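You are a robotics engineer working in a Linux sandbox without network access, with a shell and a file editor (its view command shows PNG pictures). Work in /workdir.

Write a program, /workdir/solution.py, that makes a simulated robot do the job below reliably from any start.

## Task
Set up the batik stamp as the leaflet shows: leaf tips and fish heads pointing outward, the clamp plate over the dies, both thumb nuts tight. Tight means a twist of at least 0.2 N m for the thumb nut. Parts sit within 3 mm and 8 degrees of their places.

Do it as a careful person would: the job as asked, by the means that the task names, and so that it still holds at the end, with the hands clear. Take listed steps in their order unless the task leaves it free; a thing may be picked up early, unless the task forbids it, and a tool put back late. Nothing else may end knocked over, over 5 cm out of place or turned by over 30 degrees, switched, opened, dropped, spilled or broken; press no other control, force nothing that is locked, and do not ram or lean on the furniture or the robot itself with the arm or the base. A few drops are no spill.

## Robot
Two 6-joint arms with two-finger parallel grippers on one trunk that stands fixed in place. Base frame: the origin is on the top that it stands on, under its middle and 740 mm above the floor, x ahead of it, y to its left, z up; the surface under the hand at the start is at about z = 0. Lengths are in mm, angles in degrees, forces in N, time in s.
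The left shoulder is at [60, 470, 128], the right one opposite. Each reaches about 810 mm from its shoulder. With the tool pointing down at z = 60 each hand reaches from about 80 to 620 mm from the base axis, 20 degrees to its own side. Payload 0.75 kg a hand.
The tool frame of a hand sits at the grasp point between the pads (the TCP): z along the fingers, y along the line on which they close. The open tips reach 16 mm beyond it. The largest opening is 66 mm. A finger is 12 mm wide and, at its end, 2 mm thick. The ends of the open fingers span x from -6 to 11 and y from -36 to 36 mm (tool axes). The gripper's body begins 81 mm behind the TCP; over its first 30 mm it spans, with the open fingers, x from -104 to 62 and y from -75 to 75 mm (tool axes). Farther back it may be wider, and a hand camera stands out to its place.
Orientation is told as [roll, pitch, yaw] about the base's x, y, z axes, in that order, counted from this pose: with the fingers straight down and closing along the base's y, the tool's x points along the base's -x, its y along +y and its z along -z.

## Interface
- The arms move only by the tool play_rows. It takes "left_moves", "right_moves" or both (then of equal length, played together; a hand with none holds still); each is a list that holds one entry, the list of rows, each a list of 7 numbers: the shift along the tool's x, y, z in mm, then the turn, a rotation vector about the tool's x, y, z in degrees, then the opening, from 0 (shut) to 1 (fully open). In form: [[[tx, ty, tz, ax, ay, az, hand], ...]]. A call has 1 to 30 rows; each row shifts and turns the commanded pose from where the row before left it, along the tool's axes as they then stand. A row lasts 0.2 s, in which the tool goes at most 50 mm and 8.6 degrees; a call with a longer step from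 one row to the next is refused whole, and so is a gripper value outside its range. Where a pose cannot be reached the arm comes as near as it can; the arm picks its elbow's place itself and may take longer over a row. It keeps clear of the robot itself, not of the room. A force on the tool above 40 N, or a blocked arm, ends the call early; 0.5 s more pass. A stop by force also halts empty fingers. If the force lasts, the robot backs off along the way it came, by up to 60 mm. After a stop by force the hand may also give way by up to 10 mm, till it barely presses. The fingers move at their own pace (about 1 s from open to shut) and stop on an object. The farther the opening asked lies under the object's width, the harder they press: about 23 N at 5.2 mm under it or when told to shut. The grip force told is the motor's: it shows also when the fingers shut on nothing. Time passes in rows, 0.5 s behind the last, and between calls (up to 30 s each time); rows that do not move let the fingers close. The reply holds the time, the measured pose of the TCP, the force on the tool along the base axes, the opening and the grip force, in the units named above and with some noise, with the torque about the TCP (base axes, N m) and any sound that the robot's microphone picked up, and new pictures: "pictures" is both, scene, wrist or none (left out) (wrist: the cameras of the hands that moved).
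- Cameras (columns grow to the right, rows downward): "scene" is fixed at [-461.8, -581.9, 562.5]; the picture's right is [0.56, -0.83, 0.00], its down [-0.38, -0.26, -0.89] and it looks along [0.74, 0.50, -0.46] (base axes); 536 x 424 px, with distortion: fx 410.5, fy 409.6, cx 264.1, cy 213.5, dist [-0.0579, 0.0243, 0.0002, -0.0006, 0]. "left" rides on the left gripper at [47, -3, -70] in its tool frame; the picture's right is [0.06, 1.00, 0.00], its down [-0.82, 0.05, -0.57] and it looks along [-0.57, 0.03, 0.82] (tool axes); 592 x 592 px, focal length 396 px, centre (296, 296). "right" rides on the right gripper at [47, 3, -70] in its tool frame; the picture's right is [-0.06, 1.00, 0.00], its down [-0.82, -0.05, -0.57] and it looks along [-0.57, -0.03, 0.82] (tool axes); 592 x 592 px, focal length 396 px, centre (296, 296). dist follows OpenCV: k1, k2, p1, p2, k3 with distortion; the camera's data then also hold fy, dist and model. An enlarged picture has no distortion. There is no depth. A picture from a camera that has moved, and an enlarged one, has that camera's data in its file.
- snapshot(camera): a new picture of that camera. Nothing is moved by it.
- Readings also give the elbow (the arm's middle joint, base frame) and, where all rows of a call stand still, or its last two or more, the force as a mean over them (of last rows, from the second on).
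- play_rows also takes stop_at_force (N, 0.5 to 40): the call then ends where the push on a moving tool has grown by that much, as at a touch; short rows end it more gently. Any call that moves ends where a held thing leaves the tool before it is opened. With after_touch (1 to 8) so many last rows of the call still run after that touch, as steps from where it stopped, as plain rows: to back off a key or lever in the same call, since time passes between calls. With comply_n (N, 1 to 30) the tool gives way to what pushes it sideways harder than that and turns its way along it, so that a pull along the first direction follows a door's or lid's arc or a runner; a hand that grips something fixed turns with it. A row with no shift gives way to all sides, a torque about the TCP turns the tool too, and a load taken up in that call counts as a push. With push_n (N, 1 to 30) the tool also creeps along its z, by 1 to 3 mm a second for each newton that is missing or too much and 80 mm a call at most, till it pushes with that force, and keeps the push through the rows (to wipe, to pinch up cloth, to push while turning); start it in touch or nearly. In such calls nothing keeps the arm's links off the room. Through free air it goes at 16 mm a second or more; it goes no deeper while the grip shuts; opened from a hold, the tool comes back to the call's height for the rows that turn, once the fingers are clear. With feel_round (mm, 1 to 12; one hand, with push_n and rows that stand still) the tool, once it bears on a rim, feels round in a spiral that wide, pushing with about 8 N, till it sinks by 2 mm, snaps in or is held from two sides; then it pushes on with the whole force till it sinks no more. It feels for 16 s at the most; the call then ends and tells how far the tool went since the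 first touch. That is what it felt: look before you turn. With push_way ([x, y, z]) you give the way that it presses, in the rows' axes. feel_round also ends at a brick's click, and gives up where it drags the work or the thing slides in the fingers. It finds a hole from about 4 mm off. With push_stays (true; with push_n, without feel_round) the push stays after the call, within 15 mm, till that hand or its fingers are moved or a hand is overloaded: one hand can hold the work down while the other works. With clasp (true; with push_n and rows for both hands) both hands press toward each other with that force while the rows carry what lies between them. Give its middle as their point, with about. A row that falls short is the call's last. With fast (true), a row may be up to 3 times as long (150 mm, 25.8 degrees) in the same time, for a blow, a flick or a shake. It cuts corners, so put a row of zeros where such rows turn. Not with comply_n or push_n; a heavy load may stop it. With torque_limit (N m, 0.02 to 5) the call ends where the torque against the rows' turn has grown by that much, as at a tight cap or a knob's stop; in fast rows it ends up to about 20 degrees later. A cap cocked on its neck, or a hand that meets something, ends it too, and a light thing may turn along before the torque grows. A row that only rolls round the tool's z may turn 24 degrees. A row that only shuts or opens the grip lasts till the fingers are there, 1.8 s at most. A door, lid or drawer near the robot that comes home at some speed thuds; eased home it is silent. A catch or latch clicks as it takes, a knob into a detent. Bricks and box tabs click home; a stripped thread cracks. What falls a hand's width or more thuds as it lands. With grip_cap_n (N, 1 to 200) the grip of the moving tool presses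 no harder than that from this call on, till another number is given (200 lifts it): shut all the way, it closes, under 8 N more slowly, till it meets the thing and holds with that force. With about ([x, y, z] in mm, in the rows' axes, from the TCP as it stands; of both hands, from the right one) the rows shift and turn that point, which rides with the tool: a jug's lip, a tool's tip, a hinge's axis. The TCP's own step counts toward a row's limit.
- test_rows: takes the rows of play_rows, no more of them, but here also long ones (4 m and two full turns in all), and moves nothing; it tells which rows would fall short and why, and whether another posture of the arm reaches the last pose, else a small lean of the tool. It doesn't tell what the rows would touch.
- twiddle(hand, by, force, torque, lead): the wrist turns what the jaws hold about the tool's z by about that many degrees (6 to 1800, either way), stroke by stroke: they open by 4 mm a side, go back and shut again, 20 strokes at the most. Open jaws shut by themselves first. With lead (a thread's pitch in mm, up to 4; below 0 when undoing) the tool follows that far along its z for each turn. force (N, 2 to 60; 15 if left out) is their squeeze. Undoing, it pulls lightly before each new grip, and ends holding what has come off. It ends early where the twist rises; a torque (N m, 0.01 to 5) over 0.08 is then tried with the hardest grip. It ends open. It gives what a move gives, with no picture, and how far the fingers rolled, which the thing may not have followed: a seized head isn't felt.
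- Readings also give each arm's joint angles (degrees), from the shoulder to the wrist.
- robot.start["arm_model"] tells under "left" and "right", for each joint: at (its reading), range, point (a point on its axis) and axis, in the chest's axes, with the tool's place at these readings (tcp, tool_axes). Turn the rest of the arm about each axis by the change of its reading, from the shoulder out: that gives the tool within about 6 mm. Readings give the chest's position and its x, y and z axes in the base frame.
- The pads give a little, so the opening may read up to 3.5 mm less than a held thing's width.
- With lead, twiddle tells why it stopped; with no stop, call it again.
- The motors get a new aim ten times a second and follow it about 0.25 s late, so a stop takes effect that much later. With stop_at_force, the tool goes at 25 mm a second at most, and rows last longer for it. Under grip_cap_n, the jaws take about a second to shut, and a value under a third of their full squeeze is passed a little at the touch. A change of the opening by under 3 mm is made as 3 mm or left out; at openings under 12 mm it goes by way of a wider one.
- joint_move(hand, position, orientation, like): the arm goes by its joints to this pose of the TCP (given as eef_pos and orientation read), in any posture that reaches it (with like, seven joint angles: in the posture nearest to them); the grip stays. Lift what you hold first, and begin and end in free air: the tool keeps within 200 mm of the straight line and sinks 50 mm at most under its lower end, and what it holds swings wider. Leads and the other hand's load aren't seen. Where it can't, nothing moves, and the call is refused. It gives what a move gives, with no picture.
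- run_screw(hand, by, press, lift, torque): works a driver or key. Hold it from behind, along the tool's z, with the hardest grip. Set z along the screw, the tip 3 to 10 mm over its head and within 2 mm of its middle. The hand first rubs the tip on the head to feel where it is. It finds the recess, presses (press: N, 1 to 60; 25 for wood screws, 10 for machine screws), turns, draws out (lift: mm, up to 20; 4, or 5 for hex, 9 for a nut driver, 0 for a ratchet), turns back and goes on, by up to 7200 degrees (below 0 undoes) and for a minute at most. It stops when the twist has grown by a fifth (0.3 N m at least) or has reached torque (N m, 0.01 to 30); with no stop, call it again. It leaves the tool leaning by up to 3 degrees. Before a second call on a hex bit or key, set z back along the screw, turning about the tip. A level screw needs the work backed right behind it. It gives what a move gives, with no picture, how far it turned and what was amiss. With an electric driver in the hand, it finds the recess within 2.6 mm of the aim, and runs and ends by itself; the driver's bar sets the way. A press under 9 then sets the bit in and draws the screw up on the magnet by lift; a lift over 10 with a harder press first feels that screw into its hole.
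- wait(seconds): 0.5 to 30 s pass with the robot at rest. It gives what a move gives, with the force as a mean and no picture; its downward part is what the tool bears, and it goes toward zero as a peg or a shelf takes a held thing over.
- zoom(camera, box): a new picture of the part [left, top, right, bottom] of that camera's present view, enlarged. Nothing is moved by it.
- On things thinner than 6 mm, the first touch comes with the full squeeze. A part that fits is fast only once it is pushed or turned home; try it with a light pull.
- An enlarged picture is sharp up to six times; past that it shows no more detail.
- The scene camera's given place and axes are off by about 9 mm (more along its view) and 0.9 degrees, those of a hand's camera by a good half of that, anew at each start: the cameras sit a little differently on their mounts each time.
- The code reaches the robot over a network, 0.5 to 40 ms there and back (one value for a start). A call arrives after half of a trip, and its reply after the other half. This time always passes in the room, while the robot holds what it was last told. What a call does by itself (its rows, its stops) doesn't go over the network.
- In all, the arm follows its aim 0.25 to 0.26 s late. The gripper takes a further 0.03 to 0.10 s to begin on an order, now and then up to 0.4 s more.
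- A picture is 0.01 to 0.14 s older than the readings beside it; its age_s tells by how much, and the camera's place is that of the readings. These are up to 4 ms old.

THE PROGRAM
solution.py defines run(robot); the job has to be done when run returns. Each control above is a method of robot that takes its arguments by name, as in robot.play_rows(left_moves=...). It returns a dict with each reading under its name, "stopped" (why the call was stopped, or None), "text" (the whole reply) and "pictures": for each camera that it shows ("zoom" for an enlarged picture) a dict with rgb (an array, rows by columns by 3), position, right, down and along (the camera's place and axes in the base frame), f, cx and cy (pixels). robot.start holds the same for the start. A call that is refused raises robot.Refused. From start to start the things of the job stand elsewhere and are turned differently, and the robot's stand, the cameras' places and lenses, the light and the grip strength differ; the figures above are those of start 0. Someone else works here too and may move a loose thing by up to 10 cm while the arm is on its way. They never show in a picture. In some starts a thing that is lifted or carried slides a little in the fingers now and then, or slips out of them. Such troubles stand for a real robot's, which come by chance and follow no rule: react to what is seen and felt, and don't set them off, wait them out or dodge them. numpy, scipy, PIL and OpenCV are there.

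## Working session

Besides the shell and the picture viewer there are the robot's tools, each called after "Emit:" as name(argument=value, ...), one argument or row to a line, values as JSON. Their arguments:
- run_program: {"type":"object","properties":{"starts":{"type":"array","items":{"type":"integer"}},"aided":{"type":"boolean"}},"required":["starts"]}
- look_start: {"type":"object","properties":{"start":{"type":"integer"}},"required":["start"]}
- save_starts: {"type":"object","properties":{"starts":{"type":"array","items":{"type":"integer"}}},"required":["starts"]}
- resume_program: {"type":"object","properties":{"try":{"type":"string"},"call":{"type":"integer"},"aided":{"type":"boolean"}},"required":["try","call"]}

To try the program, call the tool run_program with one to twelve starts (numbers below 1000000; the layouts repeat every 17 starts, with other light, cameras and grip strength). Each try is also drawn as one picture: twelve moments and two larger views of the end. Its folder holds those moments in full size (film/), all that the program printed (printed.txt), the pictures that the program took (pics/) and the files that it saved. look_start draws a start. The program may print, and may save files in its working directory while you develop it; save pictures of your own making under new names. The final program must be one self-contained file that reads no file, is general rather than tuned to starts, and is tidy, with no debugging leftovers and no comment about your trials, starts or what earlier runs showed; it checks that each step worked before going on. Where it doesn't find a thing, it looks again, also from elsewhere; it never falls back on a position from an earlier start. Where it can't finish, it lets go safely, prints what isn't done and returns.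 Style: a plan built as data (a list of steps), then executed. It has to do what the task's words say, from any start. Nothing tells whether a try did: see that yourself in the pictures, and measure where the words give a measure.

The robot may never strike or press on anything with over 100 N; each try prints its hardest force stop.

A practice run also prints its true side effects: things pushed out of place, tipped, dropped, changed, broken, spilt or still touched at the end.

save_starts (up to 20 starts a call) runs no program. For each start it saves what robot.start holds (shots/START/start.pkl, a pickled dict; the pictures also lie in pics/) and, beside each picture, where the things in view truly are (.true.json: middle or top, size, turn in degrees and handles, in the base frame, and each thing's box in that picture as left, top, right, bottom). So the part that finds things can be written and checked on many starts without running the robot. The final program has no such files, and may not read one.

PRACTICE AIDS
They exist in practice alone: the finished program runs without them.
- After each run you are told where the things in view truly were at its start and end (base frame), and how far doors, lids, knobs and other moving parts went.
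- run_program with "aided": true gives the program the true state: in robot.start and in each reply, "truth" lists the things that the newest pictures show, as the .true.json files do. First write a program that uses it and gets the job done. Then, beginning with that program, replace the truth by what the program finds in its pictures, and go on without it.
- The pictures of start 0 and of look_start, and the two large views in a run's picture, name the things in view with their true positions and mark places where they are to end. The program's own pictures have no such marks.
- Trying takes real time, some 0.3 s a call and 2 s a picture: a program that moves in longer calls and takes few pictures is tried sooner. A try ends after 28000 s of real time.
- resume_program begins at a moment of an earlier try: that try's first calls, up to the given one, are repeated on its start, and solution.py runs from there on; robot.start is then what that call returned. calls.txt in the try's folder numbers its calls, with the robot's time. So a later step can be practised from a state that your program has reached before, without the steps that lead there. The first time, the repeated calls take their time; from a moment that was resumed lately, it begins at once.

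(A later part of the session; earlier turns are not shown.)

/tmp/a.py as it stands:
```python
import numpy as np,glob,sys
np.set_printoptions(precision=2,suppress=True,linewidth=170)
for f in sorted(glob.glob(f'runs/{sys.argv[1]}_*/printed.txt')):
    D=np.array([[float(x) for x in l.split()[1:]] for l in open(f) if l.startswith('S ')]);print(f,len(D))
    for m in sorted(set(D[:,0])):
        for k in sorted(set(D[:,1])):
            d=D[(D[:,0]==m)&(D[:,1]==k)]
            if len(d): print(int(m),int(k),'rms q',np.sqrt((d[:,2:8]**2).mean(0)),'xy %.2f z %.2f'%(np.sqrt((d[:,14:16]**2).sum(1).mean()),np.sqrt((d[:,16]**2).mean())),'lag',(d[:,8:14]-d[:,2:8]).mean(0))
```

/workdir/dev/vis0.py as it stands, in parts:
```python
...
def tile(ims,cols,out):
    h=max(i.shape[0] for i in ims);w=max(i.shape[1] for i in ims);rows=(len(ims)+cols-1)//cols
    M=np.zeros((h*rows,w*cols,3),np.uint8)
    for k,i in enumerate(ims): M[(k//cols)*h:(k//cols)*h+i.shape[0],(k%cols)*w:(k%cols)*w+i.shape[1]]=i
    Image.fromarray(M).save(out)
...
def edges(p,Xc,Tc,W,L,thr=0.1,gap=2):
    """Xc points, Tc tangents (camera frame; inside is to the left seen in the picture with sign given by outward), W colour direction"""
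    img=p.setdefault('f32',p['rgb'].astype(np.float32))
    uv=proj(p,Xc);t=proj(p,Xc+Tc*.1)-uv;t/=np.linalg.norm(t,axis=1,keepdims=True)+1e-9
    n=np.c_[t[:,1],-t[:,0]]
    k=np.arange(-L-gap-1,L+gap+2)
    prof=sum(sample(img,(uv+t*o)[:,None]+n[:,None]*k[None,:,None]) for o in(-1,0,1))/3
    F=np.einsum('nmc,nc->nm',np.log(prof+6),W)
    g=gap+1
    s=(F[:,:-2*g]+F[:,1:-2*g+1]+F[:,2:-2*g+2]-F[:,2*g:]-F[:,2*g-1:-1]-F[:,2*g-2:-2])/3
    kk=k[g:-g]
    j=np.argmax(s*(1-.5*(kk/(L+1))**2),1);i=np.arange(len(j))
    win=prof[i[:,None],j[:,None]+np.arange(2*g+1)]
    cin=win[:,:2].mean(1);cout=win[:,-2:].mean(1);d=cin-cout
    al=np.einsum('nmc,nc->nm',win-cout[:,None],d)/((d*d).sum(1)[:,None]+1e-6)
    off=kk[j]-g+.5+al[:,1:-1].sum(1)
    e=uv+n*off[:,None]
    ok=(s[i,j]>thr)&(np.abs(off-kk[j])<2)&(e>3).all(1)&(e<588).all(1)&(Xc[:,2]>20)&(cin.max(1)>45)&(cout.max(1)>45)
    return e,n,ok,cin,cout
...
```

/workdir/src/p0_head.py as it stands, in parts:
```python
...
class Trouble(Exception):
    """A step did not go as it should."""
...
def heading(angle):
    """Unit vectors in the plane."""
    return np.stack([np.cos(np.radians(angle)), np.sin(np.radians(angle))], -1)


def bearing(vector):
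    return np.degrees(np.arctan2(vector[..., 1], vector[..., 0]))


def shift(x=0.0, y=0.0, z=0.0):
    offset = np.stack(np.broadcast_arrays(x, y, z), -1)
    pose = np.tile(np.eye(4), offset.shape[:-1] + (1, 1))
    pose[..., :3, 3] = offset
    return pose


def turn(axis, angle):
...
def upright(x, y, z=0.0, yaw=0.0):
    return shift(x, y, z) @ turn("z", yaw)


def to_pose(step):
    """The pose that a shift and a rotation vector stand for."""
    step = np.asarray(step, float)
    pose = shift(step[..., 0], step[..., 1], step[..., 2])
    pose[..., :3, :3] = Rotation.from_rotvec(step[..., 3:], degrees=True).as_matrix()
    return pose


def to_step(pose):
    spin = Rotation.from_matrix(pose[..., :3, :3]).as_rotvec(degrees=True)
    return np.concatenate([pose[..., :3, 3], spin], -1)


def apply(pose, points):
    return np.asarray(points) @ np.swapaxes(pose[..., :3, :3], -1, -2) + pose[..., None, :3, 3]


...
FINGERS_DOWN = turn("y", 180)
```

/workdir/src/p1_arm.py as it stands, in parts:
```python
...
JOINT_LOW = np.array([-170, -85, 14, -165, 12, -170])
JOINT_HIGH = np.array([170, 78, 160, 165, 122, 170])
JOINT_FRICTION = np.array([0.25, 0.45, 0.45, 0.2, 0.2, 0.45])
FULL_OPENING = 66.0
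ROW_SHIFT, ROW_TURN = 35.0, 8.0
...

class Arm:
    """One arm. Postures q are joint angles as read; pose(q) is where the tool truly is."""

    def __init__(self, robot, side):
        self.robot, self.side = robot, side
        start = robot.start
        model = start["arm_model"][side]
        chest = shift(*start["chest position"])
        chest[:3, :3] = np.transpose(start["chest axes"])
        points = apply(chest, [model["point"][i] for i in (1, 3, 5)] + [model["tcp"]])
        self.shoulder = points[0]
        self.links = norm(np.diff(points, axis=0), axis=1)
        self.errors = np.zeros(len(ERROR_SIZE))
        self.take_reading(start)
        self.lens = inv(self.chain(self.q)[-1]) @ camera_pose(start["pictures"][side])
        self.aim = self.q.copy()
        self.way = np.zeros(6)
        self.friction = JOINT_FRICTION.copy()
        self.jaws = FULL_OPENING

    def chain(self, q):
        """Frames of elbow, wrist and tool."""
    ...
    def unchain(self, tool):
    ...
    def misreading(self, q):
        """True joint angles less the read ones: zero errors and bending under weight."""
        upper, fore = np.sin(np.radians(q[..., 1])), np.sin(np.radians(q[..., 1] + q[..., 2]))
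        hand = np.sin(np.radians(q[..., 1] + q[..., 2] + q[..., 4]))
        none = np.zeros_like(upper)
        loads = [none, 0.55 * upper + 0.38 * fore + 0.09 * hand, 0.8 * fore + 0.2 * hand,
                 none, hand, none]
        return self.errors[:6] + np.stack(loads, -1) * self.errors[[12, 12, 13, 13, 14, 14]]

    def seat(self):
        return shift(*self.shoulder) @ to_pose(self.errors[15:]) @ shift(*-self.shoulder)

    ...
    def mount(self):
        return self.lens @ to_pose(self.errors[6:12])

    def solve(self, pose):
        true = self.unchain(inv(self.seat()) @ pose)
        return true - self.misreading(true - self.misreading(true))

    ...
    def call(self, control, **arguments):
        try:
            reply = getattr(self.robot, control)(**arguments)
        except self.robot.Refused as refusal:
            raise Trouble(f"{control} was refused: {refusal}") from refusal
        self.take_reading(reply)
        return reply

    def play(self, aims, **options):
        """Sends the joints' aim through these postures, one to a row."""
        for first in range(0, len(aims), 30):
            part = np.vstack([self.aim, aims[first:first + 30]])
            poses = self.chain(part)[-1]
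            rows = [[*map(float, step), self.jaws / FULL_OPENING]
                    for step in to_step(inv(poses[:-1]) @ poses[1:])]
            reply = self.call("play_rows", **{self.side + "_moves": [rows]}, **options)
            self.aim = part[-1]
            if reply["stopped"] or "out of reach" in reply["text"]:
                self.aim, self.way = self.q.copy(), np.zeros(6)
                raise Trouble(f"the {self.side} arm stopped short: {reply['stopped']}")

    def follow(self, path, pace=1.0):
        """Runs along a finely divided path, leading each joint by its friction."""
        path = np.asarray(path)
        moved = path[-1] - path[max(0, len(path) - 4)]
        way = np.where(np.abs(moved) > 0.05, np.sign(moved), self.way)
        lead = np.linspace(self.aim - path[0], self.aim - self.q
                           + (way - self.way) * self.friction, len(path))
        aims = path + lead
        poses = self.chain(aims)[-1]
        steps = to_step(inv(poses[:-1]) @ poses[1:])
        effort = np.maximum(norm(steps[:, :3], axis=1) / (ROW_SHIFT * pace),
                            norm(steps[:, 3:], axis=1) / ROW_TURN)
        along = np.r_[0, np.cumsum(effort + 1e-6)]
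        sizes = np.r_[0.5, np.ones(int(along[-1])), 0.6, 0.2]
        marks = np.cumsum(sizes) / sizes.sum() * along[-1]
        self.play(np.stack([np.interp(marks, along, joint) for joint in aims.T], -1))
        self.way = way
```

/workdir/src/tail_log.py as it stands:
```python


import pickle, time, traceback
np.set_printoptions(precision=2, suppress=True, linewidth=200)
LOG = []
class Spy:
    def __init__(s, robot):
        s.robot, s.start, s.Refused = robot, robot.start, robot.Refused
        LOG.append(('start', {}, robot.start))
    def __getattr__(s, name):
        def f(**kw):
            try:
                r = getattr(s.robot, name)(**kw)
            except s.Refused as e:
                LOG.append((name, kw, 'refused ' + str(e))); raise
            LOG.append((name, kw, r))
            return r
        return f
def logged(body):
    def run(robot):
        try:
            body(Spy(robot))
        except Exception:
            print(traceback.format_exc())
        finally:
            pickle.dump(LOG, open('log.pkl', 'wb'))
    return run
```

```bash
cd /workdir; python3 /tmp/a.py 011
```

```text
runs/011_start3/printed.txt 196
0 0 rms q [0.43 0.99 0.69 0.17 0.33 0.47] xy 3.67 z 4.98 lag [-0.28 -0.59 -1.06  0.13  0.17 -0.13]
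0 1 rms q [0.32 0.51 0.35 0.19 0.27 0.28] xy 2.07 z 3.01 lag [-0.28 -0.63 -1.03  0.16  0.2  -0.25]
0 2 rms q [0.15 0.24 0.2  0.17 0.26 0.2 ] xy 1.09 z 1.13 lag [-0.29 -0.64 -1.08  0.21  0.11 -0.3 ]
0 3 rms q [0.07 0.13 0.13 0.09 0.24 0.08] xy 0.79 z 1.16 lag [-0.27 -0.72 -1.04  0.11  0.04 -0.26]
0 4 rms q [0.09 0.09 0.09 0.07 0.21 0.08] xy 1.21 z 0.76 lag [-0.23 -0.7  -1.05  0.12  0.17 -0.25]
0 5 rms q [0.08 0.09 0.22 0.09 0.29 0.1 ] xy 0.67 z 1.34 lag [-0.31 -0.7  -1.07  0.15  0.17 -0.26]
0 9 rms q [0.07 0.   0.24 0.05 0.31 0.11] xy 1.15 z 1.23 lag [-0.3   0.06 -1.04  0.11  0.31 -0.23]
1 0 rms q [0.3  0.66 0.63 0.16 0.31 0.73] xy 2.81 z 3.36 lag [-0.25 -0.9  -0.81  0.14  0.04 -0.62]
1 1 rms q [0.35 0.41 0.39 0.19 0.41 0.36] xy 2.32 z 2.07 lag [-0.31 -0.67 -1.03  0.12  0.19 -0.33]
1 2 rms q [0.14 0.24 0.17 0.11 0.26 0.12] xy 0.84 z 1.72 lag [-0.3  -0.6  -1.04  0.11  0.12 -0.27]
1 3 rms q [0.06 0.13 0.14 0.08 0.19 0.12] xy 0.59 z 1.07 lag [-0.29 -0.63 -1.02  0.13  0.12 -0.3 ]
1 4 rms q [0.06 0.09 0.12 0.12 0.23 0.13] xy 0.88 z 0.80 lag [-0.3  -0.65 -0.98  0.16  0.13 -0.33]
1 5 rms q [0.09 0.09 0.12 0.06 0.16 0.12] xy 0.79 z 0.83 lag [-0.34 -0.62 -0.97  0.14  0.04 -0.34]
1 9 rms q [0.1  0.   0.08 0.1  0.16 0.09] xy 0.98 z 0.40 lag [-0.36  0.14 -0.98  0.14  0.22 -0.35]
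2 0 rms q [0.41 0.75 0.5  0.18 0.26 0.61] xy 3.30 z 4.07 lag [-0.23 -0.63 -0.99  0.14  0.16 -0.5 ]
2 1 rms q [0.38 0.57 0.2  0.29 0.31 0.42] xy 2.15 z 4.37 lag [-0.32 -0.54 -0.94  0.26  0.01 -0.36]
2 2 rms q [0.23 0.28 0.09 0.14 0.22 0.21] xy 1.53 z 1.88 lag [-0.4  -0.46 -0.96  0.2   0.11 -0.38]
2 3 rms q [0.12 0.19 0.17 0.11 0.24 0.17] xy 1.01 z 1.28 lag [-0.38 -0.43 -0.96  0.21  0.12 -0.33]
2 4 rms q [0.09 0.16 0.09 0.08 0.23 0.1 ] xy 1.07 z 1.35 lag [-0.4  -0.39 -0.91  0.17  0.17 -0.37]
2 5 rms q [0.08 0.16 0.15 0.08 0.15 0.08] xy 0.96 z 0.88 lag [-0.41 -0.35 -1.03  0.16  0.18 -0.36]
2 9 rms q [0.07 0.   0.17 0.1  0.22 0.1 ] xy 0.92 z 0.84 lag [-0.41  0.15 -1.04  0.17  0.23 -0.37]
3 0 rms q [0.32 1.03 0.87 0.15 0.58 0.44] xy 2.94 z 4.82 lag [-0.2  -0.35 -1.24  0.12  0.21 -0.13]
3 1 rms q [0.18 0.37 0.31 0.17 0.29 0.38] xy 1.23 z 2.53 lag [-0.21 -0.53 -1.09  0.13  0.22 -0.36]
3 2 rms q [0.16 0.21 0.14 0.15 0.15 0.15] xy 1.38 z 1.51 lag [-0.24 -0.57 -1.05  0.15  0.07 -0.19]
3 3 rms q [0.17 0.19 0.09 0.12 0.19 0.18] xy 1.20 z 1.37 lag [-0.3  -0.54 -1.06  0.18  0.18 -0.31]
3 4 rms q [0.09 0.16 0.1  0.08 0.22 0.13] xy 0.91 z 1.24 lag [-0.25 -0.51 -1.07  0.14  0.05 -0.18]
3 5 rms q [0.11 0.14 0.08 0.1  0.17 0.11] xy 0.81 z 0.94 lag [-0.29 -0.48 -1.1   0.16  0.12 -0.26]
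3 9 rms q [0.12 0.   0.1  0.11 0.19 0.14] xy 0.86 z 0.52 lag [-0.3   0.11 -1.11  0.22  0.24 -0.31]
runs/011_start6/printed.txt 196
0 0 rms q [0.32 1.16 1.04 0.15 0.43 0.43] xy 4.39 z 4.84 lag [-0.2  -0.23 -1.46 -0.13  0.11  0.22]
0 1 rms q [0.21 0.66 0.66 0.12 0.35 0.17] xy 2.87 z 2.39 lag [-0.17 -0.48 -1.4  -0.08  0.16 -0.04]
0 2 rms q [0.09 0.22 0.17 0.11 0.19 0.12] xy 1.18 z 1.26 lag [-0.14 -0.56 -1.27 -0.14  0.08  0.01]
0 3 rms q [0.08 0.19 0.23 0.09 0.21 0.15] xy 0.82 z 0.53 lag [-0.17 -0.49 -1.4  -0.1   0.14 -0.05]
0 4 rms q [0.08 0.05 0.11 0.09 0.19 0.12] xy 0.89 z 0.47 lag [-0.18 -0.57 -1.28 -0.12  0.04 -0.02]
0 5 rms q [0.04 0.1  0.19 0.08 0.22 0.09] xy 0.76 z 0.95 lag [-0.18 -0.52 -1.27 -0.14  0.04 -0.07]
0 9 rms q [0.06 0.   0.16 0.11 0.32 0.1 ] xy 1.41 z 0.80 lag [-0.18  0.28 -1.31 -0.18  0.33 -0.09]
1 0 rms q [0.19 0.83 0.99 0.17 0.4  0.55] xy 3.58 z 3.05 lag [-0.13 -0.69 -1.1  -0.14  0.02 -0.36]
1 1 rms q [0.31 0.61 0.69 0.15 0.29 0.15] xy 3.58 z 1.99 lag [-0.25 -0.49 -1.35 -0.13  0.11 -0.04]
1 2 rms q [0.13 0.35 0.32 0.13 0.26 0.12] xy 1.41 z 1.40 lag [-0.24 -0.4  -1.35 -0.14  0.12 -0.08]
1 3 rms q [0.09 0.09 0.19 0.09 0.33 0.1 ] xy 0.92 z 0.63 lag [-0.23 -0.48 -1.37 -0.14  0.15 -0.1 ]
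1 4 rms q [0.08 0.1  0.08 0.13 0.15 0.1 ] xy 0.87 z 0.83 lag [-0.24 -0.45 -1.29 -0.11  0.14 -0.08]
1 5 rms q [0.06 0.09 0.11 0.09 0.25 0.08] xy 1.01 z 0.60 lag [-0.27 -0.42 -1.36 -0.18  0.13 -0.06]
1 9 rms q [0.06 0.   0.06 0.13 0.26 0.07] xy 1.14 z 0.31 lag [-0.26  0.34 -1.34 -0.22  0.26 -0.05]
2 0 rms q [0.43 0.83 0.81 0.13 0.25 0.34] xy 4.53 z 3.13 lag [-0.2  -0.49 -1.26 -0.11 -0.04 -0.19]
2 1 rms q [0.31 0.72 0.58 0.12 0.35 0.22] xy 2.91 z 3.27 lag [-0.22 -0.4  -1.31 -0.1   0.26 -0.04]
2 2 rms q [0.13 0.4  0.38 0.11 0.27 0.1 ] xy 1.57 z 1.85 lag [-0.25 -0.25 -1.39 -0.09  0.19 -0.01]
2 3 rms q [0.09 0.35 0.27 0.09 0.3  0.14] xy 0.98 z 1.83 lag [-0.25 -0.12 -1.43 -0.09  0.2  -0.06]
2 4 rms q [0.08 0.31 0.19 0.07 0.31 0.08] xy 0.86 z 1.63 lag [-0.26 -0.01 -1.49 -0.09  0.28 -0.04]
2 5 rms q [0.12 0.24 0.21 0.12 0.31 0.14] xy 1.08 z 1.13 lag [-0.25  0.03 -1.55 -0.09  0.26 -0.  ]
2 9 rms q [0.1  0.   0.18 0.15 0.31 0.13] xy 1.11 z 0.89 lag [-0.24  0.44 -1.5  -0.22  0.34  0.01]
3 0 rms q [0.21 1.29 1.36 0.15 0.61 0.48] xy 4.47 z 4.27 lag [-0.1   0.03 -1.93 -0.12  0.28  0.08]
3 1 rms q [0.09 0.57 0.62 0.08 0.28 0.18] xy 1.97 z 2.32 lag [-0.1  -0.26 -1.6  -0.07  0.24 -0.09]
3 2 rms q [0.07 0.42 0.53 0.07 0.32 0.07] xy 1.70 z 1.58 lag [-0.11 -0.24 -1.66 -0.1   0.18 -0.02]
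3 3 rms q [0.08 0.38 0.47 0.08 0.27 0.08] xy 1.63 z 1.24 lag [-0.13 -0.17 -1.71 -0.1   0.25  0.01]
3 4 rms q [0.08 0.23 0.19 0.09 0.11 0.05] xy 1.28 z 1.01 lag [-0.16 -0.24 -1.61 -0.1   0.13  0.  ]
3 5 rms q [0.06 0.24 0.2  0.1  0.21 0.08] xy 1.03 z 1.03 lag [-0.15 -0.2  -1.62 -0.14  0.19  0.02]
3 9 rms q [0.08 0.   0.22 0.09 0.29 0.08] xy 1.14 z 1.12 lag [-0.17  0.44 -1.64 -0.12  0.41 -0.05]
runs/011_start9/printed.txt 196
0 0 rms q [0.43 1.43 1.22 0.13 0.44 0.65] xy 5.40 z 6.84 lag [ 0.17  0.16 -1.71  0.09  0.22  0.57]
0 1 rms q [0.25 1.06 0.94 0.11 0.2  0.43] xy 4.20 z 3.81 lag [ 0.2  -0.11 -1.6   0.06  0.15  0.37]
0 2 rms q [0.15 0.31 0.34 0.16 0.22 0.19] xy 1.50 z 0.94 lag [ 0.24 -0.22 -1.63 -0.11  0.12  0.36]
0 3 rms q [0.14 0.22 0.17 0.13 0.26 0.13] xy 1.39 z 1.29 lag [ 0.26 -0.17 -1.6   0.02  0.08  0.36]
0 4 rms q [0.07 0.19 0.22 0.06 0.17 0.19] xy 1.07 z 0.77 lag [ 0.22 -0.16 -1.69  0.    0.11  0.39]
0 5 rms q [0.11 0.12 0.1  0.1  0.18 0.15] xy 0.99 z 1.03 lag [ 0.27 -0.24 -1.68  0.02  0.19  0.47]
0 9 rms q [0.09 0.   0.17 0.12 0.36 0.12] xy 1.11 z 0.87 lag [ 0.25  0.63 -1.74  0.09  0.35  0.42]
1 0 rms q [0.44 1.16 1.12 0.08 0.46 0.52] xy 5.16 z 3.87 lag [ 0.27 -0.45 -1.31  0.05  0.07  0.06]
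1 1 rms q [0.26 0.93 0.84 0.07 0.4  0.47] xy 3.74 z 2.96 lag [ 0.19 -0.21 -1.54 -0.    0.14  0.42]
1 2 rms q [0.11 0.51 0.32 0.08 0.22 0.22] xy 1.38 z 2.41 lag [ 0.2  -0.06 -1.57  0.01  0.2   0.44]
1 3 rms q [0.07 0.18 0.18 0.1  0.14 0.06] xy 0.97 z 0.62 lag [ 0.2  -0.13 -1.58  0.05  0.08  0.37]
1 4 rms q [0.05 0.14 0.19 0.07 0.15 0.12] xy 0.67 z 1.12 lag [ 0.17 -0.11 -1.56 -0.03  0.13  0.38]
1 5 rms q [0.04 0.11 0.15 0.08 0.21 0.08] xy 1.05 z 1.14 lag [ 0.19 -0.11 -1.59  0.03  0.08  0.44]
1 9 rms q [0.04 0.   0.16 0.11 0.2  0.08] xy 0.89 z 0.80 lag [ 0.19  0.53 -1.62  0.08  0.22  0.43]
2 0 rms q [0.43 1.06 0.98 0.12 0.26 0.56] xy 4.65 z 4.19 lag [ 0.27 -0.22 -1.61  0.08  0.12  0.3 ]
2 1 rms q [0.33 0.97 0.82 0.11 0.29 0.54] xy 3.93 z 3.75 lag [ 0.27 -0.11 -1.6   0.07  0.23  0.52]
2 2 rms q [0.21 0.67 0.33 0.12 0.26 0.29] xy 1.96 z 3.24 lag [ 0.34  0.19 -1.62  0.07  0.18  0.57]
2 3 rms q [0.13 0.38 0.17 0.13 0.14 0.13] xy 1.54 z 2.09 lag [ 0.35  0.22 -1.59  0.12  0.09  0.54]
2 4 rms q [0.1  0.22 0.13 0.08 0.21 0.1 ] xy 1.22 z 1.63 lag [ 0.36  0.2  -1.54  0.09  0.06  0.55]
2 5 rms q [0.08 0.17 0.11 0.1  0.1  0.09] xy 0.75 z 0.87 lag [ 0.34  0.21 -1.58  0.01  0.11  0.5 ]
2 9 rms q [0.09 0.   0.09 0.16 0.24 0.07] xy 1.03 z 0.48 lag [ 0.37  0.73 -1.54  0.03  0.28  0.55]
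3 0 rms q [0.45 1.56 1.34 0.12 0.53 0.87] xy 5.81 z 5.65 lag [ 0.36  0.3  -1.99  0.05  0.23  0.7 ]
3 1 rms q [0.22 0.77 0.66 0.18 0.23 0.41] xy 2.95 z 3.20 lag [ 0.3   0.03 -1.8  -0.05  0.12  0.53]
3 2 rms q [0.17 0.57 0.37 0.16 0.21 0.15] xy 1.79 z 2.83 lag [ 0.31  0.09 -1.75 -0.03  0.24  0.44]
3 3 rms q [0.16 0.45 0.28 0.11 0.17 0.14] xy 1.56 z 2.29 lag [ 0.32  0.11 -1.73 -0.    0.19  0.47]
3 4 rms q [0.14 0.3  0.18 0.14 0.2  0.11] xy 1.02 z 2.09 lag [ 0.32  0.06 -1.63 -0.06  0.09  0.46]
3 5 rms q [0.13 0.26 0.12 0.06 0.12 0.11] xy 1.29 z 1.69 lag [ 0.33  0.1  -1.67  0.    0.14  0.5 ]
3 9 rms q [0.13 0.   0.23 0.09 0.2  0.13] xy 1.53 z 1.17 lag [ 0.34  0.69 -1.74  0.05  0.27  0.51]
```

```bash
cd /workdir; cat > /tmp/b.py <<'E'
import numpy as np,glob,sys
np.set_printoptions(precision=2,suppress=True,linewidth=170)
for f in sorted(glob.glob(f'runs/011_*/printed.txt'))[::2]:
    D=np.array([[float(x) for x in l.split()[1:]] for l in open(f) if l.startswith('S ')])
    for d in D[(D[:,1]==5)&(D[:,0]<2)]: print(d[8:14]-d[2:8],d[17:])
    print()
E
python3 /tmp/b.py
```

```text
[-0.03 -1.36 -0.94  0.04  0.39  0.01] [68.4 42.7 50.8 -0.  86.5 81. ]
[ 0.02 -0.86 -0.63  0.01 -0.1   0.03] [56.7 26.  77.1 -0.  76.9 16.2]
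[-0.3  -0.96 -0.6  -0.01 -0.17 -0.33] [69.4 35.  63.4 -0.  81.6 51.8]
[-0.25 -0.5  -0.61  0.1  -0.23 -0.21] [61.  15.9 91.  -0.  73.1 24.4]
[-0.23 -0.5  -1.25  0.36 -0.2  -0.48] [61.3 39.  56.9  0.  84.1 -1.5]
[-0.39 -0.22 -1.09  0.28 -0.17 -0.56] [ 64.   15.1  92.1   0.   72.8 -80.3]
[-0.54 -0.56 -0.72  0.23 -0.17 -0.29] [71.2 24.4 79.5 -0.  76.1 23.9]
[-0.46 -0.89 -0.71  0.21  0.06 -0.41] [ 71.8  28.1  74.    0.   77.9 -50.2]
[-0.25 -0.76 -1.52  0.1   0.75 -0.17] [ 71.9  34.7  63.8   0.   81.5 -17.9]
[-0.3  -0.54 -1.42  0.02  0.63 -0.25] [ 57.1  20.9  84.3   0.   74.7 -55.4]
[-0.4  -0.37 -1.27  0.2   0.41 -0.24] [ 62.   10.6  97.6   0.   71.8 -20.7]
[-0.42 -0.71 -1.45  0.04  0.28 -0.41] [65.1 40.3 54.7 -0.  85.  51.5]
[-0.39 -0.43 -1.18  0.13  0.17 -0.33] [ 58.7  28.6  73.2   0.   78.1 -13.3]
[-0.59 -0.65 -0.92  0.33 -0.21 -0.6 ] [ 72.5  28.9  72.8   0.   78.3 -62.1]

[ 0.13 -1.29 -0.85 -0.13  0.28 -0.01] [68.4 42.6 50.9 -0.  86.5 81. ]
[-0.01 -0.81 -0.74  0.    0.1   0.2 ] [56.6 26.  77.1 -0.  76.9 16.2]
[-0.05 -0.52 -1.56  0.08  0.42  0.41] [69.4 35.  63.4 -0.  81.6 51.7]
[ 0.15 -0.27 -1.01  0.04 -0.21  0.42] [60.9 15.9 91.1 -0.  73.  24.3]
[ 0.13 -0.11 -1.95  0.1   0.1   0.17] [61.3 39.  57.   0.  84.  -1.6]
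[ 0.04  0.06 -1.57  0.15 -0.13  0.34] [ 64.   15.   92.2   0.   72.8 -80.3]
[ 0.35  0.   -1.92 -0.16  0.33  0.71] [71.2 24.3 79.5 -0.  76.1 23.9]
[ 0.27  0.12 -2.16 -0.07  0.5   0.46] [ 71.7  28.1  74.1   0.   77.8 -50.3]
[ 0.35  0.24 -2.37 -0.    0.41  0.51] [ 71.9  34.7  63.9   0.   81.4 -17.9]
[ 0.46 -0.08 -1.51  0.    0.27  0.63] [ 57.   20.9  84.4   0.   74.7 -55.4]
[ 0.4   0.3  -1.63  0.17 -0.15  0.69] [ 62.   10.6  97.7   0.   71.7 -20.7]
[ 0.19 -0.05 -2.42  0.02  0.46  0.49] [65.1 40.3 54.8 -0.  84.9 51.5]
[ 0.57 -0.26 -1.45  0.09 -0.04  0.77] [ 58.7  28.6  73.3   0.   78.1 -13.3]
[ 0.22  0.27 -1.73  0.08 -0.44  0.53] [ 72.5  28.9  72.8   0.   78.2 -62.1]
```

```bash
cd /workdir && python3 - <<'E'
s=open('src/p1_arm.py').read()
s=s[:s.index('    def play(self')]
s=s.replace('''        self.aim = self.q.copy()
        self.way = np.zeros(6)
        self.friction = JOINT_FRICTION.copy()
        self.jaws = FULL_OPENING
''','''        self.aim = self.q - sag(self.q)
        self.jaws = FULL_OPENING
        self.load = np.zeros((0, 4))
''')
s=s.replace('''class Arm:
''','''def weight_arms(q):
    """How much of its weight the arm hangs on each joint, 1 when stretched out level."""
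    upper, fore, hand = (np.sin(np.radians(a))
                         for a in (q[..., 1], q[..., 1] + q[..., 2], q[..., [1, 2, 4]].sum(-1)))
    none = np.zeros_like(upper)
    return np.stack([none, 0.55 * upper + 0.38 * fore + 0.09 * hand, 0.8 * fore + 0.2 * hand,
                     none, hand, none], -1)


def sag(q):
    """How far the soft joints rest from their aim."""
    return weight_arms(q) * JOINT_SAG


class Arm:
''')
s=s.replace('FULL_OPENING = 66.0','JOINT_SAG = np.array([0, 1.5, 1.0, 0, 0, 0])\nFULL_OPENING = 66.0')
a=s.index('        upper, fore = np.sin(np.radians(q[..., 1]))');b=s.index('    def seat')
s=s[:a]+'        return self.errors[:6] + weight_arms(q) * self.errors[[12, 12, 13, 13, 14, 14]]\n\n'+s[b:]
s+='''    def play(self, aims, **options):
        """Sends the joints' aim through these postures, one to a row."""
        for first in range(0, len(aims), 30):
            part = np.vstack([self.aim, aims[first:first + 30]])
            poses = self.chain(part)[-1]
            rows = [[*map(float, step), self.jaws / FULL_OPENING]
                    for step in to_step(inv(poses[:-1]) @ poses[1:])]
            reply = self.call("play_rows", **{self.side + "_moves": [rows]}, **options)
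            self.aim = part[-1]
            if reply["stopped"] or "out of reach" in reply["text"]:
                self.aim = self.q - sag(self.q)
                raise Trouble(f"the {self.side} arm stopped short: {reply['stopped']}")

    def follow(self, path, pace=1.0):
        """Runs along a finely divided path of postures, leading each joint by its friction."""
        path = np.asarray(path)
        way = np.clip(path[-1] - path[-min(6, len(path))], -1, 1)
        lead = np.linspace(self.aim - path[0] + sag(path[0]), way * JOINT_FRICTION, len(path))
        aims = path - sag(path) + lead
        poses = self.chain(aims)[-1]
        steps = to_step(inv(poses[:-1]) @ poses[1:])
        effort = np.maximum(norm(steps[:, :3], axis=1) / (ROW_SHIFT * pace),
                            norm(steps[:, 3:], axis=1) / ROW_TURN)
        along = np.r_[0, np.cumsum(effort + 1e-6)]
        sizes = np.r_[0.5, np.ones(int(along[-1])), 0.6, 0.2]
        marks = np.cumsum(sizes) / sizes.sum() * along[-1]
        self.play(np.stack([np.interp(marks, along, joint) for joint in aims.T], -1))
        self.aim = self.aim + 0.3 * np.clip(self.q - path[-1], -1.5, 1.5)

    def glide(self, pose, pace=0.4):
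        """Moves the tool in a straight line."""
        here = self.pose()
        path = self.solve(here @ to_pose(np.linspace(0, to_step(inv(here) @ pose), 12)))
        self.follow(np.clip(path, JOINT_LOW - 3, JOINT_HIGH + 3), pace)

    def settle(self, goal, near, point=(0, 0, 0), rounds=8):
        """Brings a point of the tool within near of where the posture goal has it.

        A dying wiggle frees the joints from their friction; what is left is corrected."""
        wiggle = np.r_[np.linspace(3, 0.3, 12) * np.tile([1, -1], 6), 0][:, None] * JOINT_FRICTION
        for number in range(rounds):
            self.play(goal - sag(goal) + wiggle)
            off = (apply(self.pose(), [point]) - apply(self.pose(goal), [point]))[0]
            if norm(off * [1, 1, 0.4]) < near * (1 + 0.1 * number):
                break
            trust = max(0.4, 0.75 ** number) * np.array([1, 1, 1, 0.7, 0.4, 1])
            self.aim = self.aim + trust * np.clip(self.q - goal, -2, 2)
        return norm(off[:2])

    def set_jaws(self, opening, **options):
        self.jaws = opening
        self.play([self.aim], **options)
'''
open('src/p1_arm.py','w').write(s)
E
cat > src/p2_vision.py <<'E'


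# ---------------------------------------------------------------- shapes of the parts

DISC_TOP, PEG_TOP, PLATE_SEAT, STUD_TOP = 66.0, 77.0, 70.0, 85.0
DIE_HEIGHT, PLATE_THICKNESS, NUT_HEIGHT, REST_HEIGHT = 27.0, 5.0, 14.0, 12.0
PEG_ANGLES = {"flower": [0], "leaf": [0, 120, 240], "fish": [60, 180, 300]}
PEGS = {kind: [turn("z", angle) @ shift(52.0 * (kind != "flower"), 0, DISC_TOP) for angle in angles]
        for kind, angles in PEG_ANGLES.items()}
STUDS = [shift(0, y, PLATE_SEAT + PLATE_THICKNESS) for y in (-100, 100)]

# Weights on the logarithms of red, green and blue; each is high on the inner side of an edge.
BRIGHT, WARM, ORANGE, YELLOW = np.array([[1 / 3] * 3, [1, 0, -1], [1, -1, 0], [0, 1, -1]])
BODY_TINTS = {"flower": [1, -0.5, -0.5], "leaf": [-0.5, 1, -0.5], "fish": [-0.5, -0.5, 1],
              "star": [0.5, 0.5, -1]}


class Rim:
    """A closed outline, swept upward through a profile of (inset, height) pairs."""

    def __init__(self, corners, profile, tint, spacing=2.0, side=0):
        corners = np.asarray(corners, float)
        runs = np.roll(corners, -1, 0) - corners
        along = np.r_[0, np.cumsum(norm(runs, axis=1))]
        count = int(along[-1] / spacing)
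        marks = (np.arange(count) + 0.5) * along[-1] / count
        index = np.searchsorted(along, marks) - 1
        ways = runs[index] / norm(runs[index], axis=1, keepdims=True)
        self.corners = corners
        self.points = corners[index] + ways * (marks - along[index])[:, None]
        self.normals = ways[:, ::-1] * [1, -1]
        self.profile, self.tint, self.side = np.array(profile, float), np.array(tint), side

    def seen_from(self, eye):
        """Points of the silhouette, with outward normals and tints; side 1 is the near side."""
        ahead = ((eye[:2] - self.points) * self.normals).sum(1)
        insets, heights = self.profile.T
        level = np.argmin((ahead[:, None] + insets) / np.maximum(eye[2] - heights, 1), 1)
        points = np.c_[self.points - self.normals * insets[level, None], heights[level]]
        rows = np.c_[points, self.normals, np.zeros(len(points)), np.tile(self.tint, (len(points), 1))]
        return rows[ahead * self.side >= 0]


def oval(a, b=None, middle=(0, 0), count=72):
    return heading(np.arange(count) * 360 / count) * [a, b or a] + middle


def rectangle(x, y):
    return np.array([[x, y], [-x, y], [-x, -y], [x, -y]], float)


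def moved(pose, corners):
    return corners @ pose[:2, :2].T + pose[:2, 3]


def disc_with_ears():
    half = np.vstack([79 * heading(np.linspace(-78.3, 78.3, 48)),
                      [10, 110] + 6 * heading(np.linspace(0, 90, 6)),
                      [-10, 110] + 6 * heading(np.linspace(90, 180, 6))])
    return np.vstack([half, -half])


def mirrored(line):
    return np.vstack([line, (np.array(line) * [1, -1])[::-1]])


def closed(corners):
    return np.vstack([corners, corners[:1]])


# Middle lines of the copper strips; tips and heads point along x.
MOTIFS = {
    "flower": [closed(moved(turn("z", a), oval(5.3, 4, (9, 0), 24))) for a in range(0, 360, 90)]
    + [closed(oval(0.65, middle=12 * heading(a), count=8)) for a in range(45, 360, 90)]
    + [closed(oval(1.45, count=12))],
    "leaf": [mirrored([[14.5, 0], [8.8, 4.1], [4.2, 7.2], [1.5, 8.2], [-1, 8.5], [-3, 8.1],
                       [-5, 7], [-6.5, 5.5], [-8.5, 0]]), np.array([[-14.5, 0], [8, 0]]),
             mirrored([[-1, 5], [-6, 0]]), mirrored([[2.6, 3.6], [-1.2, 0]])],
    "fish": [closed(oval(10.1, 6.7, (4, 0), 24)), mirrored([[-6, 0], [-13, 6.5], [-11, 0]]),
             mirrored([[6, 5.8], [4, 0]]), mirrored([[0, 5], [-2, 0]])],
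}


def motif_picture(kind):
    """The copper of a die, at 20 pixels to the mm about the pixel (400, 400)."""
    picture = np.zeros((801, 801), np.uint8)
    cv2.polylines(picture, [np.int32(np.round(line * 20 + 400)) for line in MOTIFS[kind]], False, 1, 30)
    return picture


def die_shape(kind):
    body = Rim(oval(20), [(0, 0), (0, 4.1), (3, 21.5), (4.5, 24.1)], BODY_TINTS[kind], 1.745)
    return [body, Rim(oval(15.5), [(0, 24.1)], BRIGHT, 1.352)]


def motif_shape(kind):
    outlines = cv2.findContours(motif_picture(kind), cv2.RETR_EXTERNAL, cv2.CHAIN_APPROX_NONE)[0]
    return [Rim((outline[::-18, 0] - 400) / 20, [(0, 24.1), (0, DIE_HEIGHT)], WARM, 1.0)
            for outline in outlines]


def block_shape():
    rims = [Rim(disc_with_ears(), [(0, 48), (0, DISC_TOP)], ORANGE, 3.0),
            Rim(disc_with_ears(), [(0, DISC_TOP)], BRIGHT, 3.0, side=1),
            Rim(rectangle(83, 120), [(0, 0), (0, 48)], WARM, 8.0)]
    for peg in sum(PEGS.values(), []):
        corners = moved(peg, rectangle(6, 6))
        rims.append(Rim(corners, [(0, DISC_TOP), (0, 74.8), (1.5, PEG_TOP)], YELLOW, 3.0))
    for stud in STUDS:
        rims.append(Rim(moved(stud, oval(8)), [(0, DISC_TOP), (0, PLATE_SEAT)], -ORANGE, 2.8))
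    return rims


def plate_shape():
    through = [(0, 0), (0, PLATE_THICKNESS)]
    top = [(0, PLATE_THICKNESS)]
    rims = [Rim(disc_with_ears(), through, WARM, 3.0)]
    rims += [Rim(moved(peg, oval(18))[::-1], top, BRIGHT, 3.0) for peg in sum(PEGS.values(), [])]
    rims += [Rim(moved(stud, oval(3.5))[::-1], top, BRIGHT, 1.2) for stud in STUDS]
    return rims


def nut_shape():
    outline = oval(13, count=12)
    return [Rim(outline, [(0, 0), (0, NUT_HEIGHT)], YELLOW, 1.68),
            Rim(outline, [(0, NUT_HEIGHT)], BRIGHT, 1.68, side=1),
            Rim(oval(3.3)[::-1], [(0, NUT_HEIGHT)], BRIGHT, 0.86)]


SHAPES = {"block": block_shape(), "plate": plate_shape(), "nut": nut_shape(),
          **{kind: die_shape(kind) for kind in BODY_TINTS}}
MOTIF_SHAPES = {kind: motif_shape(kind) for kind in MOTIFS}

# Cross sections of a finger: z, least and greatest x, thickness.
FINGER = [(17, -4, 8, 3), (-14, -13, 16, 14), (-39, -20, 24, 21), (-54, -25, 33, 24)]


# ---------------------------------------------------------------- seeing

def camera_pose(picture):
    pose = shift(*picture["position"])
    axes = np.transpose([picture["right"], picture["down"], picture["along"]])
    pose[:3, :3] = Rotation.from_matrix(axes).as_matrix()
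    return pose


def sample(image, pixels):
    """The image at an array of (column, row) pairs with two leading axes."""
    return cv2.remap(image, np.float32(pixels), None, cv2.INTER_LINEAR, borderMode=cv2.BORDER_CONSTANT)


@dataclass
class Match:
    """A shape laid over a picture: its pose, how well that is known, how much of it was found."""
    pose: np.ndarray
    information: np.ndarray
    found: int
    share: float


class View:
    """A picture from a hand's camera."""

    def __init__(self, arm):
        picture = arm.call("snapshot", camera=arm.side)["pictures"][arm.side]
        self.arm, self.q, self.opening = arm, arm.q, arm.opening
        self.rgb = np.float32(picture["rgb"])
        self.focal = picture["f"]
        self.middle = np.array([picture["cx"], picture["cy"]]) - 0.5
        self.clear = np.zeros(self.rgb.shape[:2], np.uint8)
        self.clear[4:-4, 4:-4] = 255
        for sign in (1, -1):
            corners = [(x, sign * (self.opening / 2 + out), z) for z, *span, thickness in FINGER
                       for x in span for out in (-1, thickness)]
            self.hide(apply(arm.pose(), corners))

    def camera(self):
        return self.arm.pose(self.q) @ self.arm.mount()

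    def project(self, points):
        """Pixels of points that are given in the camera's frame."""
        return points[..., :2] / np.maximum(points[..., 2:], 1) * self.focal + self.middle

    def pixels(self, points):
        return self.project(apply(inv(self.camera()), points))

    def on_plane(self, pixel, height):
        camera = self.camera()
        ray = camera[:3, :3] @ np.r_[(pixel - self.middle) / self.focal, 1]
        return camera[:3, 3] + ray * (height - camera[2, 3]) / min(ray[2], -1e-3)

    def hide(self, points):
        hull = cv2.convexHull(np.int32(self.pixels(points)))
        cv2.fillConvexPoly(self.clear, hull, 0)

    def shows(self, pixels):
        return sample(self.clear, pixels) == 255

    def edges(self, pixels, normals, tints, reach):
        """How far along each normal the tint falls off, and whether it does so at all."""
        offsets = np.arange(-reach - 3, reach + 4)
        lines = pixels[:, None] + normals[:, None] * offsets[:, None]
        across = normals[:, None, ::-1] * [1, -1]
        colours = sum(sample(self.rgb, lines + k * across) for k in (-1, 0, 1)) / 3
        level = np.einsum("nmc,nc->nm", np.log(colours + 6), tints)
        windows = np.lib.stride_tricks.sliding_window_view(level, 7, 1)
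        clear = self.shows(lines)
        falls = windows @ np.array([1, 1, 1, 0, -1, -1, -1]) / 3 * (clear[:, :-6] & clear[:, 6:])
        best = np.argmax(falls * (1 - 0.5 * (offsets[3:-3] / (reach + 1)) ** 2), 1)
        each = np.arange(len(best))
        window = colours[each[:, None], best[:, None] + np.arange(7)]
        outside = window[:, -2:].mean(1)
        contrast = window[:, :2].mean(1) - outside
        covered = np.einsum("nmc,nc->n", window[:, 1:-1] - outside[:, None], contrast)
        covered = covered / ((contrast ** 2).sum(1) + 1e-6) - 2.5
        return best - reach + covered, (falls[each, best] > 0.12) & (np.abs(covered) < 2)

    def fit(self, shape, guess, doubt, reaches):
        """Moves the shape from the guess onto the picture's edges.

        doubt is how far the guess may be off, in mm and degrees along the shape's axes; reaches
        are the widths of the search in pixels, round by round."""
        to_camera, prior = inv(self.camera()), np.diag(1 / np.square(doubt))
        pose, information = guess, np.zeros((6, 6))
        for reach in reaches:
            place = to_camera @ pose
            rows = np.vstack([rim.seen_from(inv(place)[:3, 3]) for rim in shape])
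            rows = rows[self.shows(self.project(apply(place, rows[:, :3]))[None])[0]]
            if len(rows) < 12:
                return Match(pose, information, 0, 0.0)
            points, tangents = rows[:, :3], np.cross(rows[:, 3:6], [0, 0, 1])
            pixels = self.project(apply(place, points))
            normals = (self.project(apply(place, points + 0.1 * tangents)) - pixels)[:, ::-1] * [1, -1]
            normals /= norm(normals, axis=1, keepdims=True) + 1e-9
            offsets, found = self.edges(pixels, normals, rows[:, 6:], reach)
            targets = (pixels * normals).sum(1) + offsets
            for scale in np.maximum(0.6, np.array([0.6, 0.3, 0.15]) * reach):
                place = to_camera @ pose
                seen = apply(place, points)
                misses = targets - (self.project(seen) * normals).sum(1)
                slopes = np.c_[normals, -(normals * seen[:, :2]).sum(1) / seen[:, 2]]
                slopes = slopes * self.focal / seen[:, 2:] @ place[:3, :3]
                slopes = np.c_[slopes, np.radians(np.cross(points, slopes))]
                weights = found / (1 + (misses / scale) ** 2) / scale ** 2
                information = slopes.T @ (slopes * weights[:, None])
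                pull = slopes.T @ (weights * misses) - prior @ to_step(inv(guess) @ pose)
                pose = pose @ to_pose(np.linalg.solve(information + prior, pull))
        good = found & (np.abs(misses) < 1.2)
        return Match(pose, information, int(good.sum()), good.mean())
E
cat > src/t_survey.py <<'E'
def look_pose(A,target,dist,roll,lean,row_angle=14):
    az=bearing(np.array(target)-A.shoulder)
    R=turn('z',az)@turn('y',180-lean)@turn('z',roll)
    d=R[:3,:3]@[-np.sin(np.radians(row_angle)),0,np.cos(np.radians(row_angle))]
    p=np.array(target)-d*dist-R[:3,:3]@A.lens[:3,3]
    return shift(*p)@R
def probe(robot):
    R=Arm(robot,'right');L=Arm(robot,'left')
    tr={t['name']:t for t in robot.start['truth']}
    def go(A,q,tag):
        A.follow(np.linspace(A.q,q,40));View(A);LOG[-1][1]['tag']=tag;print(tag,A.side,A.pose()[:3,3],A.q-q)
    for A,s in((R,-1),(L,1)):
        for roll in (150,90,30,-30,-90,-150):
            q=A.solve(upright(230,280*s,290)@FINGERS_DOWN);q[5]=roll;go(A,q,'survey')
            for t in LOG[-1][2].get('truth',[]): tr.setdefault(t['name'],t)
        A.follow(np.linspace(A.q,A.solve(upright(300,420*s,280)@FINGERS_DOWN),40))
    B=np.array(tr['stamp block']['centre'],float);B[2]=66
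    for A,s in((R,-1),(L,1)):
        for k,(roll,dist,lean,dx,dy) in enumerate([(0,260,10,0,0),(60,170,0,0,0),(140,200,15,0,0),(100,240,-8,0,0),(20,160,25,0,0),(-60,170,0,0,0),(-140,200,15,0,0),(-100,240,-8,0,0),(0,170,0,0,70*s),(-30,160,5,30,-40*s)]):
            for extra in range(0,45,5):
                q=A.solve(look_pose(A,B+[dx,dy,0],dist,roll,lean+extra))
                if (q>JOINT_LOW+[0,0,12,0,0,0]).all() and (q<JOINT_HIGH).all(): go(A,q,'block');break
        A.follow(np.linspace(A.q,A.solve(upright(300,420*s,280)@FINGERS_DOWN),40))
run=logged(probe)
E
cat src/p0_head.py src/p1_arm.py src/p2_vision.py src/tail_log.py src/t_survey.py > solution.py; python3 -c "import solution"
```

```text
(no output)
```

Emit:
run_program(
  starts=[21],
  aided=true,
)

```text
start 21: the program ran to its end; ended at 4 s after 2 calls; force stops 0; side effects: none; picture: runs/012_start21/film.png
truly, at the start (base frame, mm): flower die middle [399.0, 55.0, 14.0], turned -43.0 degrees; leaf die middle [364.0, 169.0, 14.0], turned 39.0 degrees; fish die middle [452.0, -42.0, 14.0], turned -37.0 degrees; leaf die middle [114.0, -185.0, 14.0], turned 141.0 degrees; fish die middle [531.0, 237.0, 14.0], turned 149.0 degrees; fish die middle [96.0, 240.0, 14.0], turned -179.0 degrees; clamp plate middle [377.0, -396.0, 15.0], turned -80.0 degrees; thumb nut middle [50.0, -220.0, 7.0], turned -6.0 degrees; thumb nut middle [228.0, -278.0, 7.0], turned -55.0 degrees; stamp block middle [275.0, -100.0, 45.0], turned -90.0 degrees; star die middle [300.0, 236.0, 14.0], turned -80.0 degrees; star die middle [302.0, 94.0, 14.0], turned -50.0 degrees; leaflet middle [625.0, -115.0, 133.0], turned -95.0 degrees; plate rest middle [377.0, -396.0, 6.0], turned -80.0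 degrees
truly, at the end (base frame, mm): flower die middle [399.0, 55.0, 14.0], turned -43.0 degrees; leaf die middle [364.0, 169.0, 14.0], turned 39.0 degrees; fish die middle [452.0, -42.0, 14.0], turned -37.0 degrees; leaf die middle [114.0, -185.0, 14.0], turned 141.0 degrees; fish die middle [531.0, 237.0, 14.0], turned 149.0 degrees; fish die middle [96.0, 240.0, 14.0], turned -179.0 degrees; clamp plate middle [377.0, -396.0, 15.0], turned -80.0 degrees; thumb nut middle [50.0, -220.0, 7.0], turned -6.0 degrees; thumb nut middle [228.0, -278.0, 7.0], turned -55.0 degrees; star die middle [300.0, 236.0, 14.0], turned -80.0 degrees; star die middle [302.0, 94.0, 14.0], turned -50.0 degrees; stamp block middle [275.0, -100.0, 45.0], turned -90.0 degrees; plate rest middle [377.0, -396.0, 6.0], turned -80.0 degrees
Traceback (most recent call last):
  File "solution.py", line 512, in run
    body(Spy(robot))
    ~~~~^^^^^^^^^^^^
  File "solution.py", line 531, in probe
    q=A.solve(upright(230,280*s,290)@FINGERS_DOWN);q[5]=roll;go(A,q,'survey')
                                                             ~~^^^^^^^^^^^^^^
  File "solution.py", line 528, in go
    A.follow(np.linspace(A.q,q,40));View(A);LOG[-1][1]['tag']=tag;print(tag,A.side,A.pose()[:3,3],A.q-q)
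                                    ~~~~^^^
  File "solution.py", line 406, in __init__
    picture = arm.call("snapshot", camera=arm.side)["pictures"][arm.side]
              ~~~~~~~~^^^^^^^^^^^^^^^^^^^^^^^^^^^^^
  File "solution.py", line 187, in call
    self.take_reading(reply)
    ~~~~~~~~~~~~~~~~~^^^^^^^
  File "solution.py", line 176, in take_reading
    roll, pitch, yaw = reply[self.side + "_orientation"]
                       ~~~~~^^^^^^^^^^^^^^^^^^^^^^^^^^^^
KeyError: 'right_orientation'
```

```bash
cd /workdir && python3 - <<'E'
s=open('src/p2_vision.py').read()
s=s.replace('''        picture = arm.call("snapshot", camera=arm.side)["pictures"][arm.side]
        self.arm, self.q, self.opening = arm, arm.q, arm.opening
''','''        picture = arm.reply["pictures"][arm.side]
        self.arm, self.opening = arm, arm.opening
        self.q = arm.unchain(camera_pose(picture) @ inv(arm.lens))
''').replace('"""A picture from a hand\'s camera."""','"""The newest picture from a hand\'s camera."""')
open('src/p2_vision.py','w').write(s)
s=open('src/p1_arm.py').read()
s+='''
    def look(self):
        self.play([self.aim], pictures="wrist")
        return View(self)
'''
open('src/p1_arm.py','w').write(s)
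E
sed -i 's/View(A);/A.look();/' src/t_survey.py
cat src/p0_head.py src/p1_arm.py src/p2_vision.py src/tail_log.py src/t_survey.py > solution.py; python3 -c "import solution"
```

```text
(no output)
```

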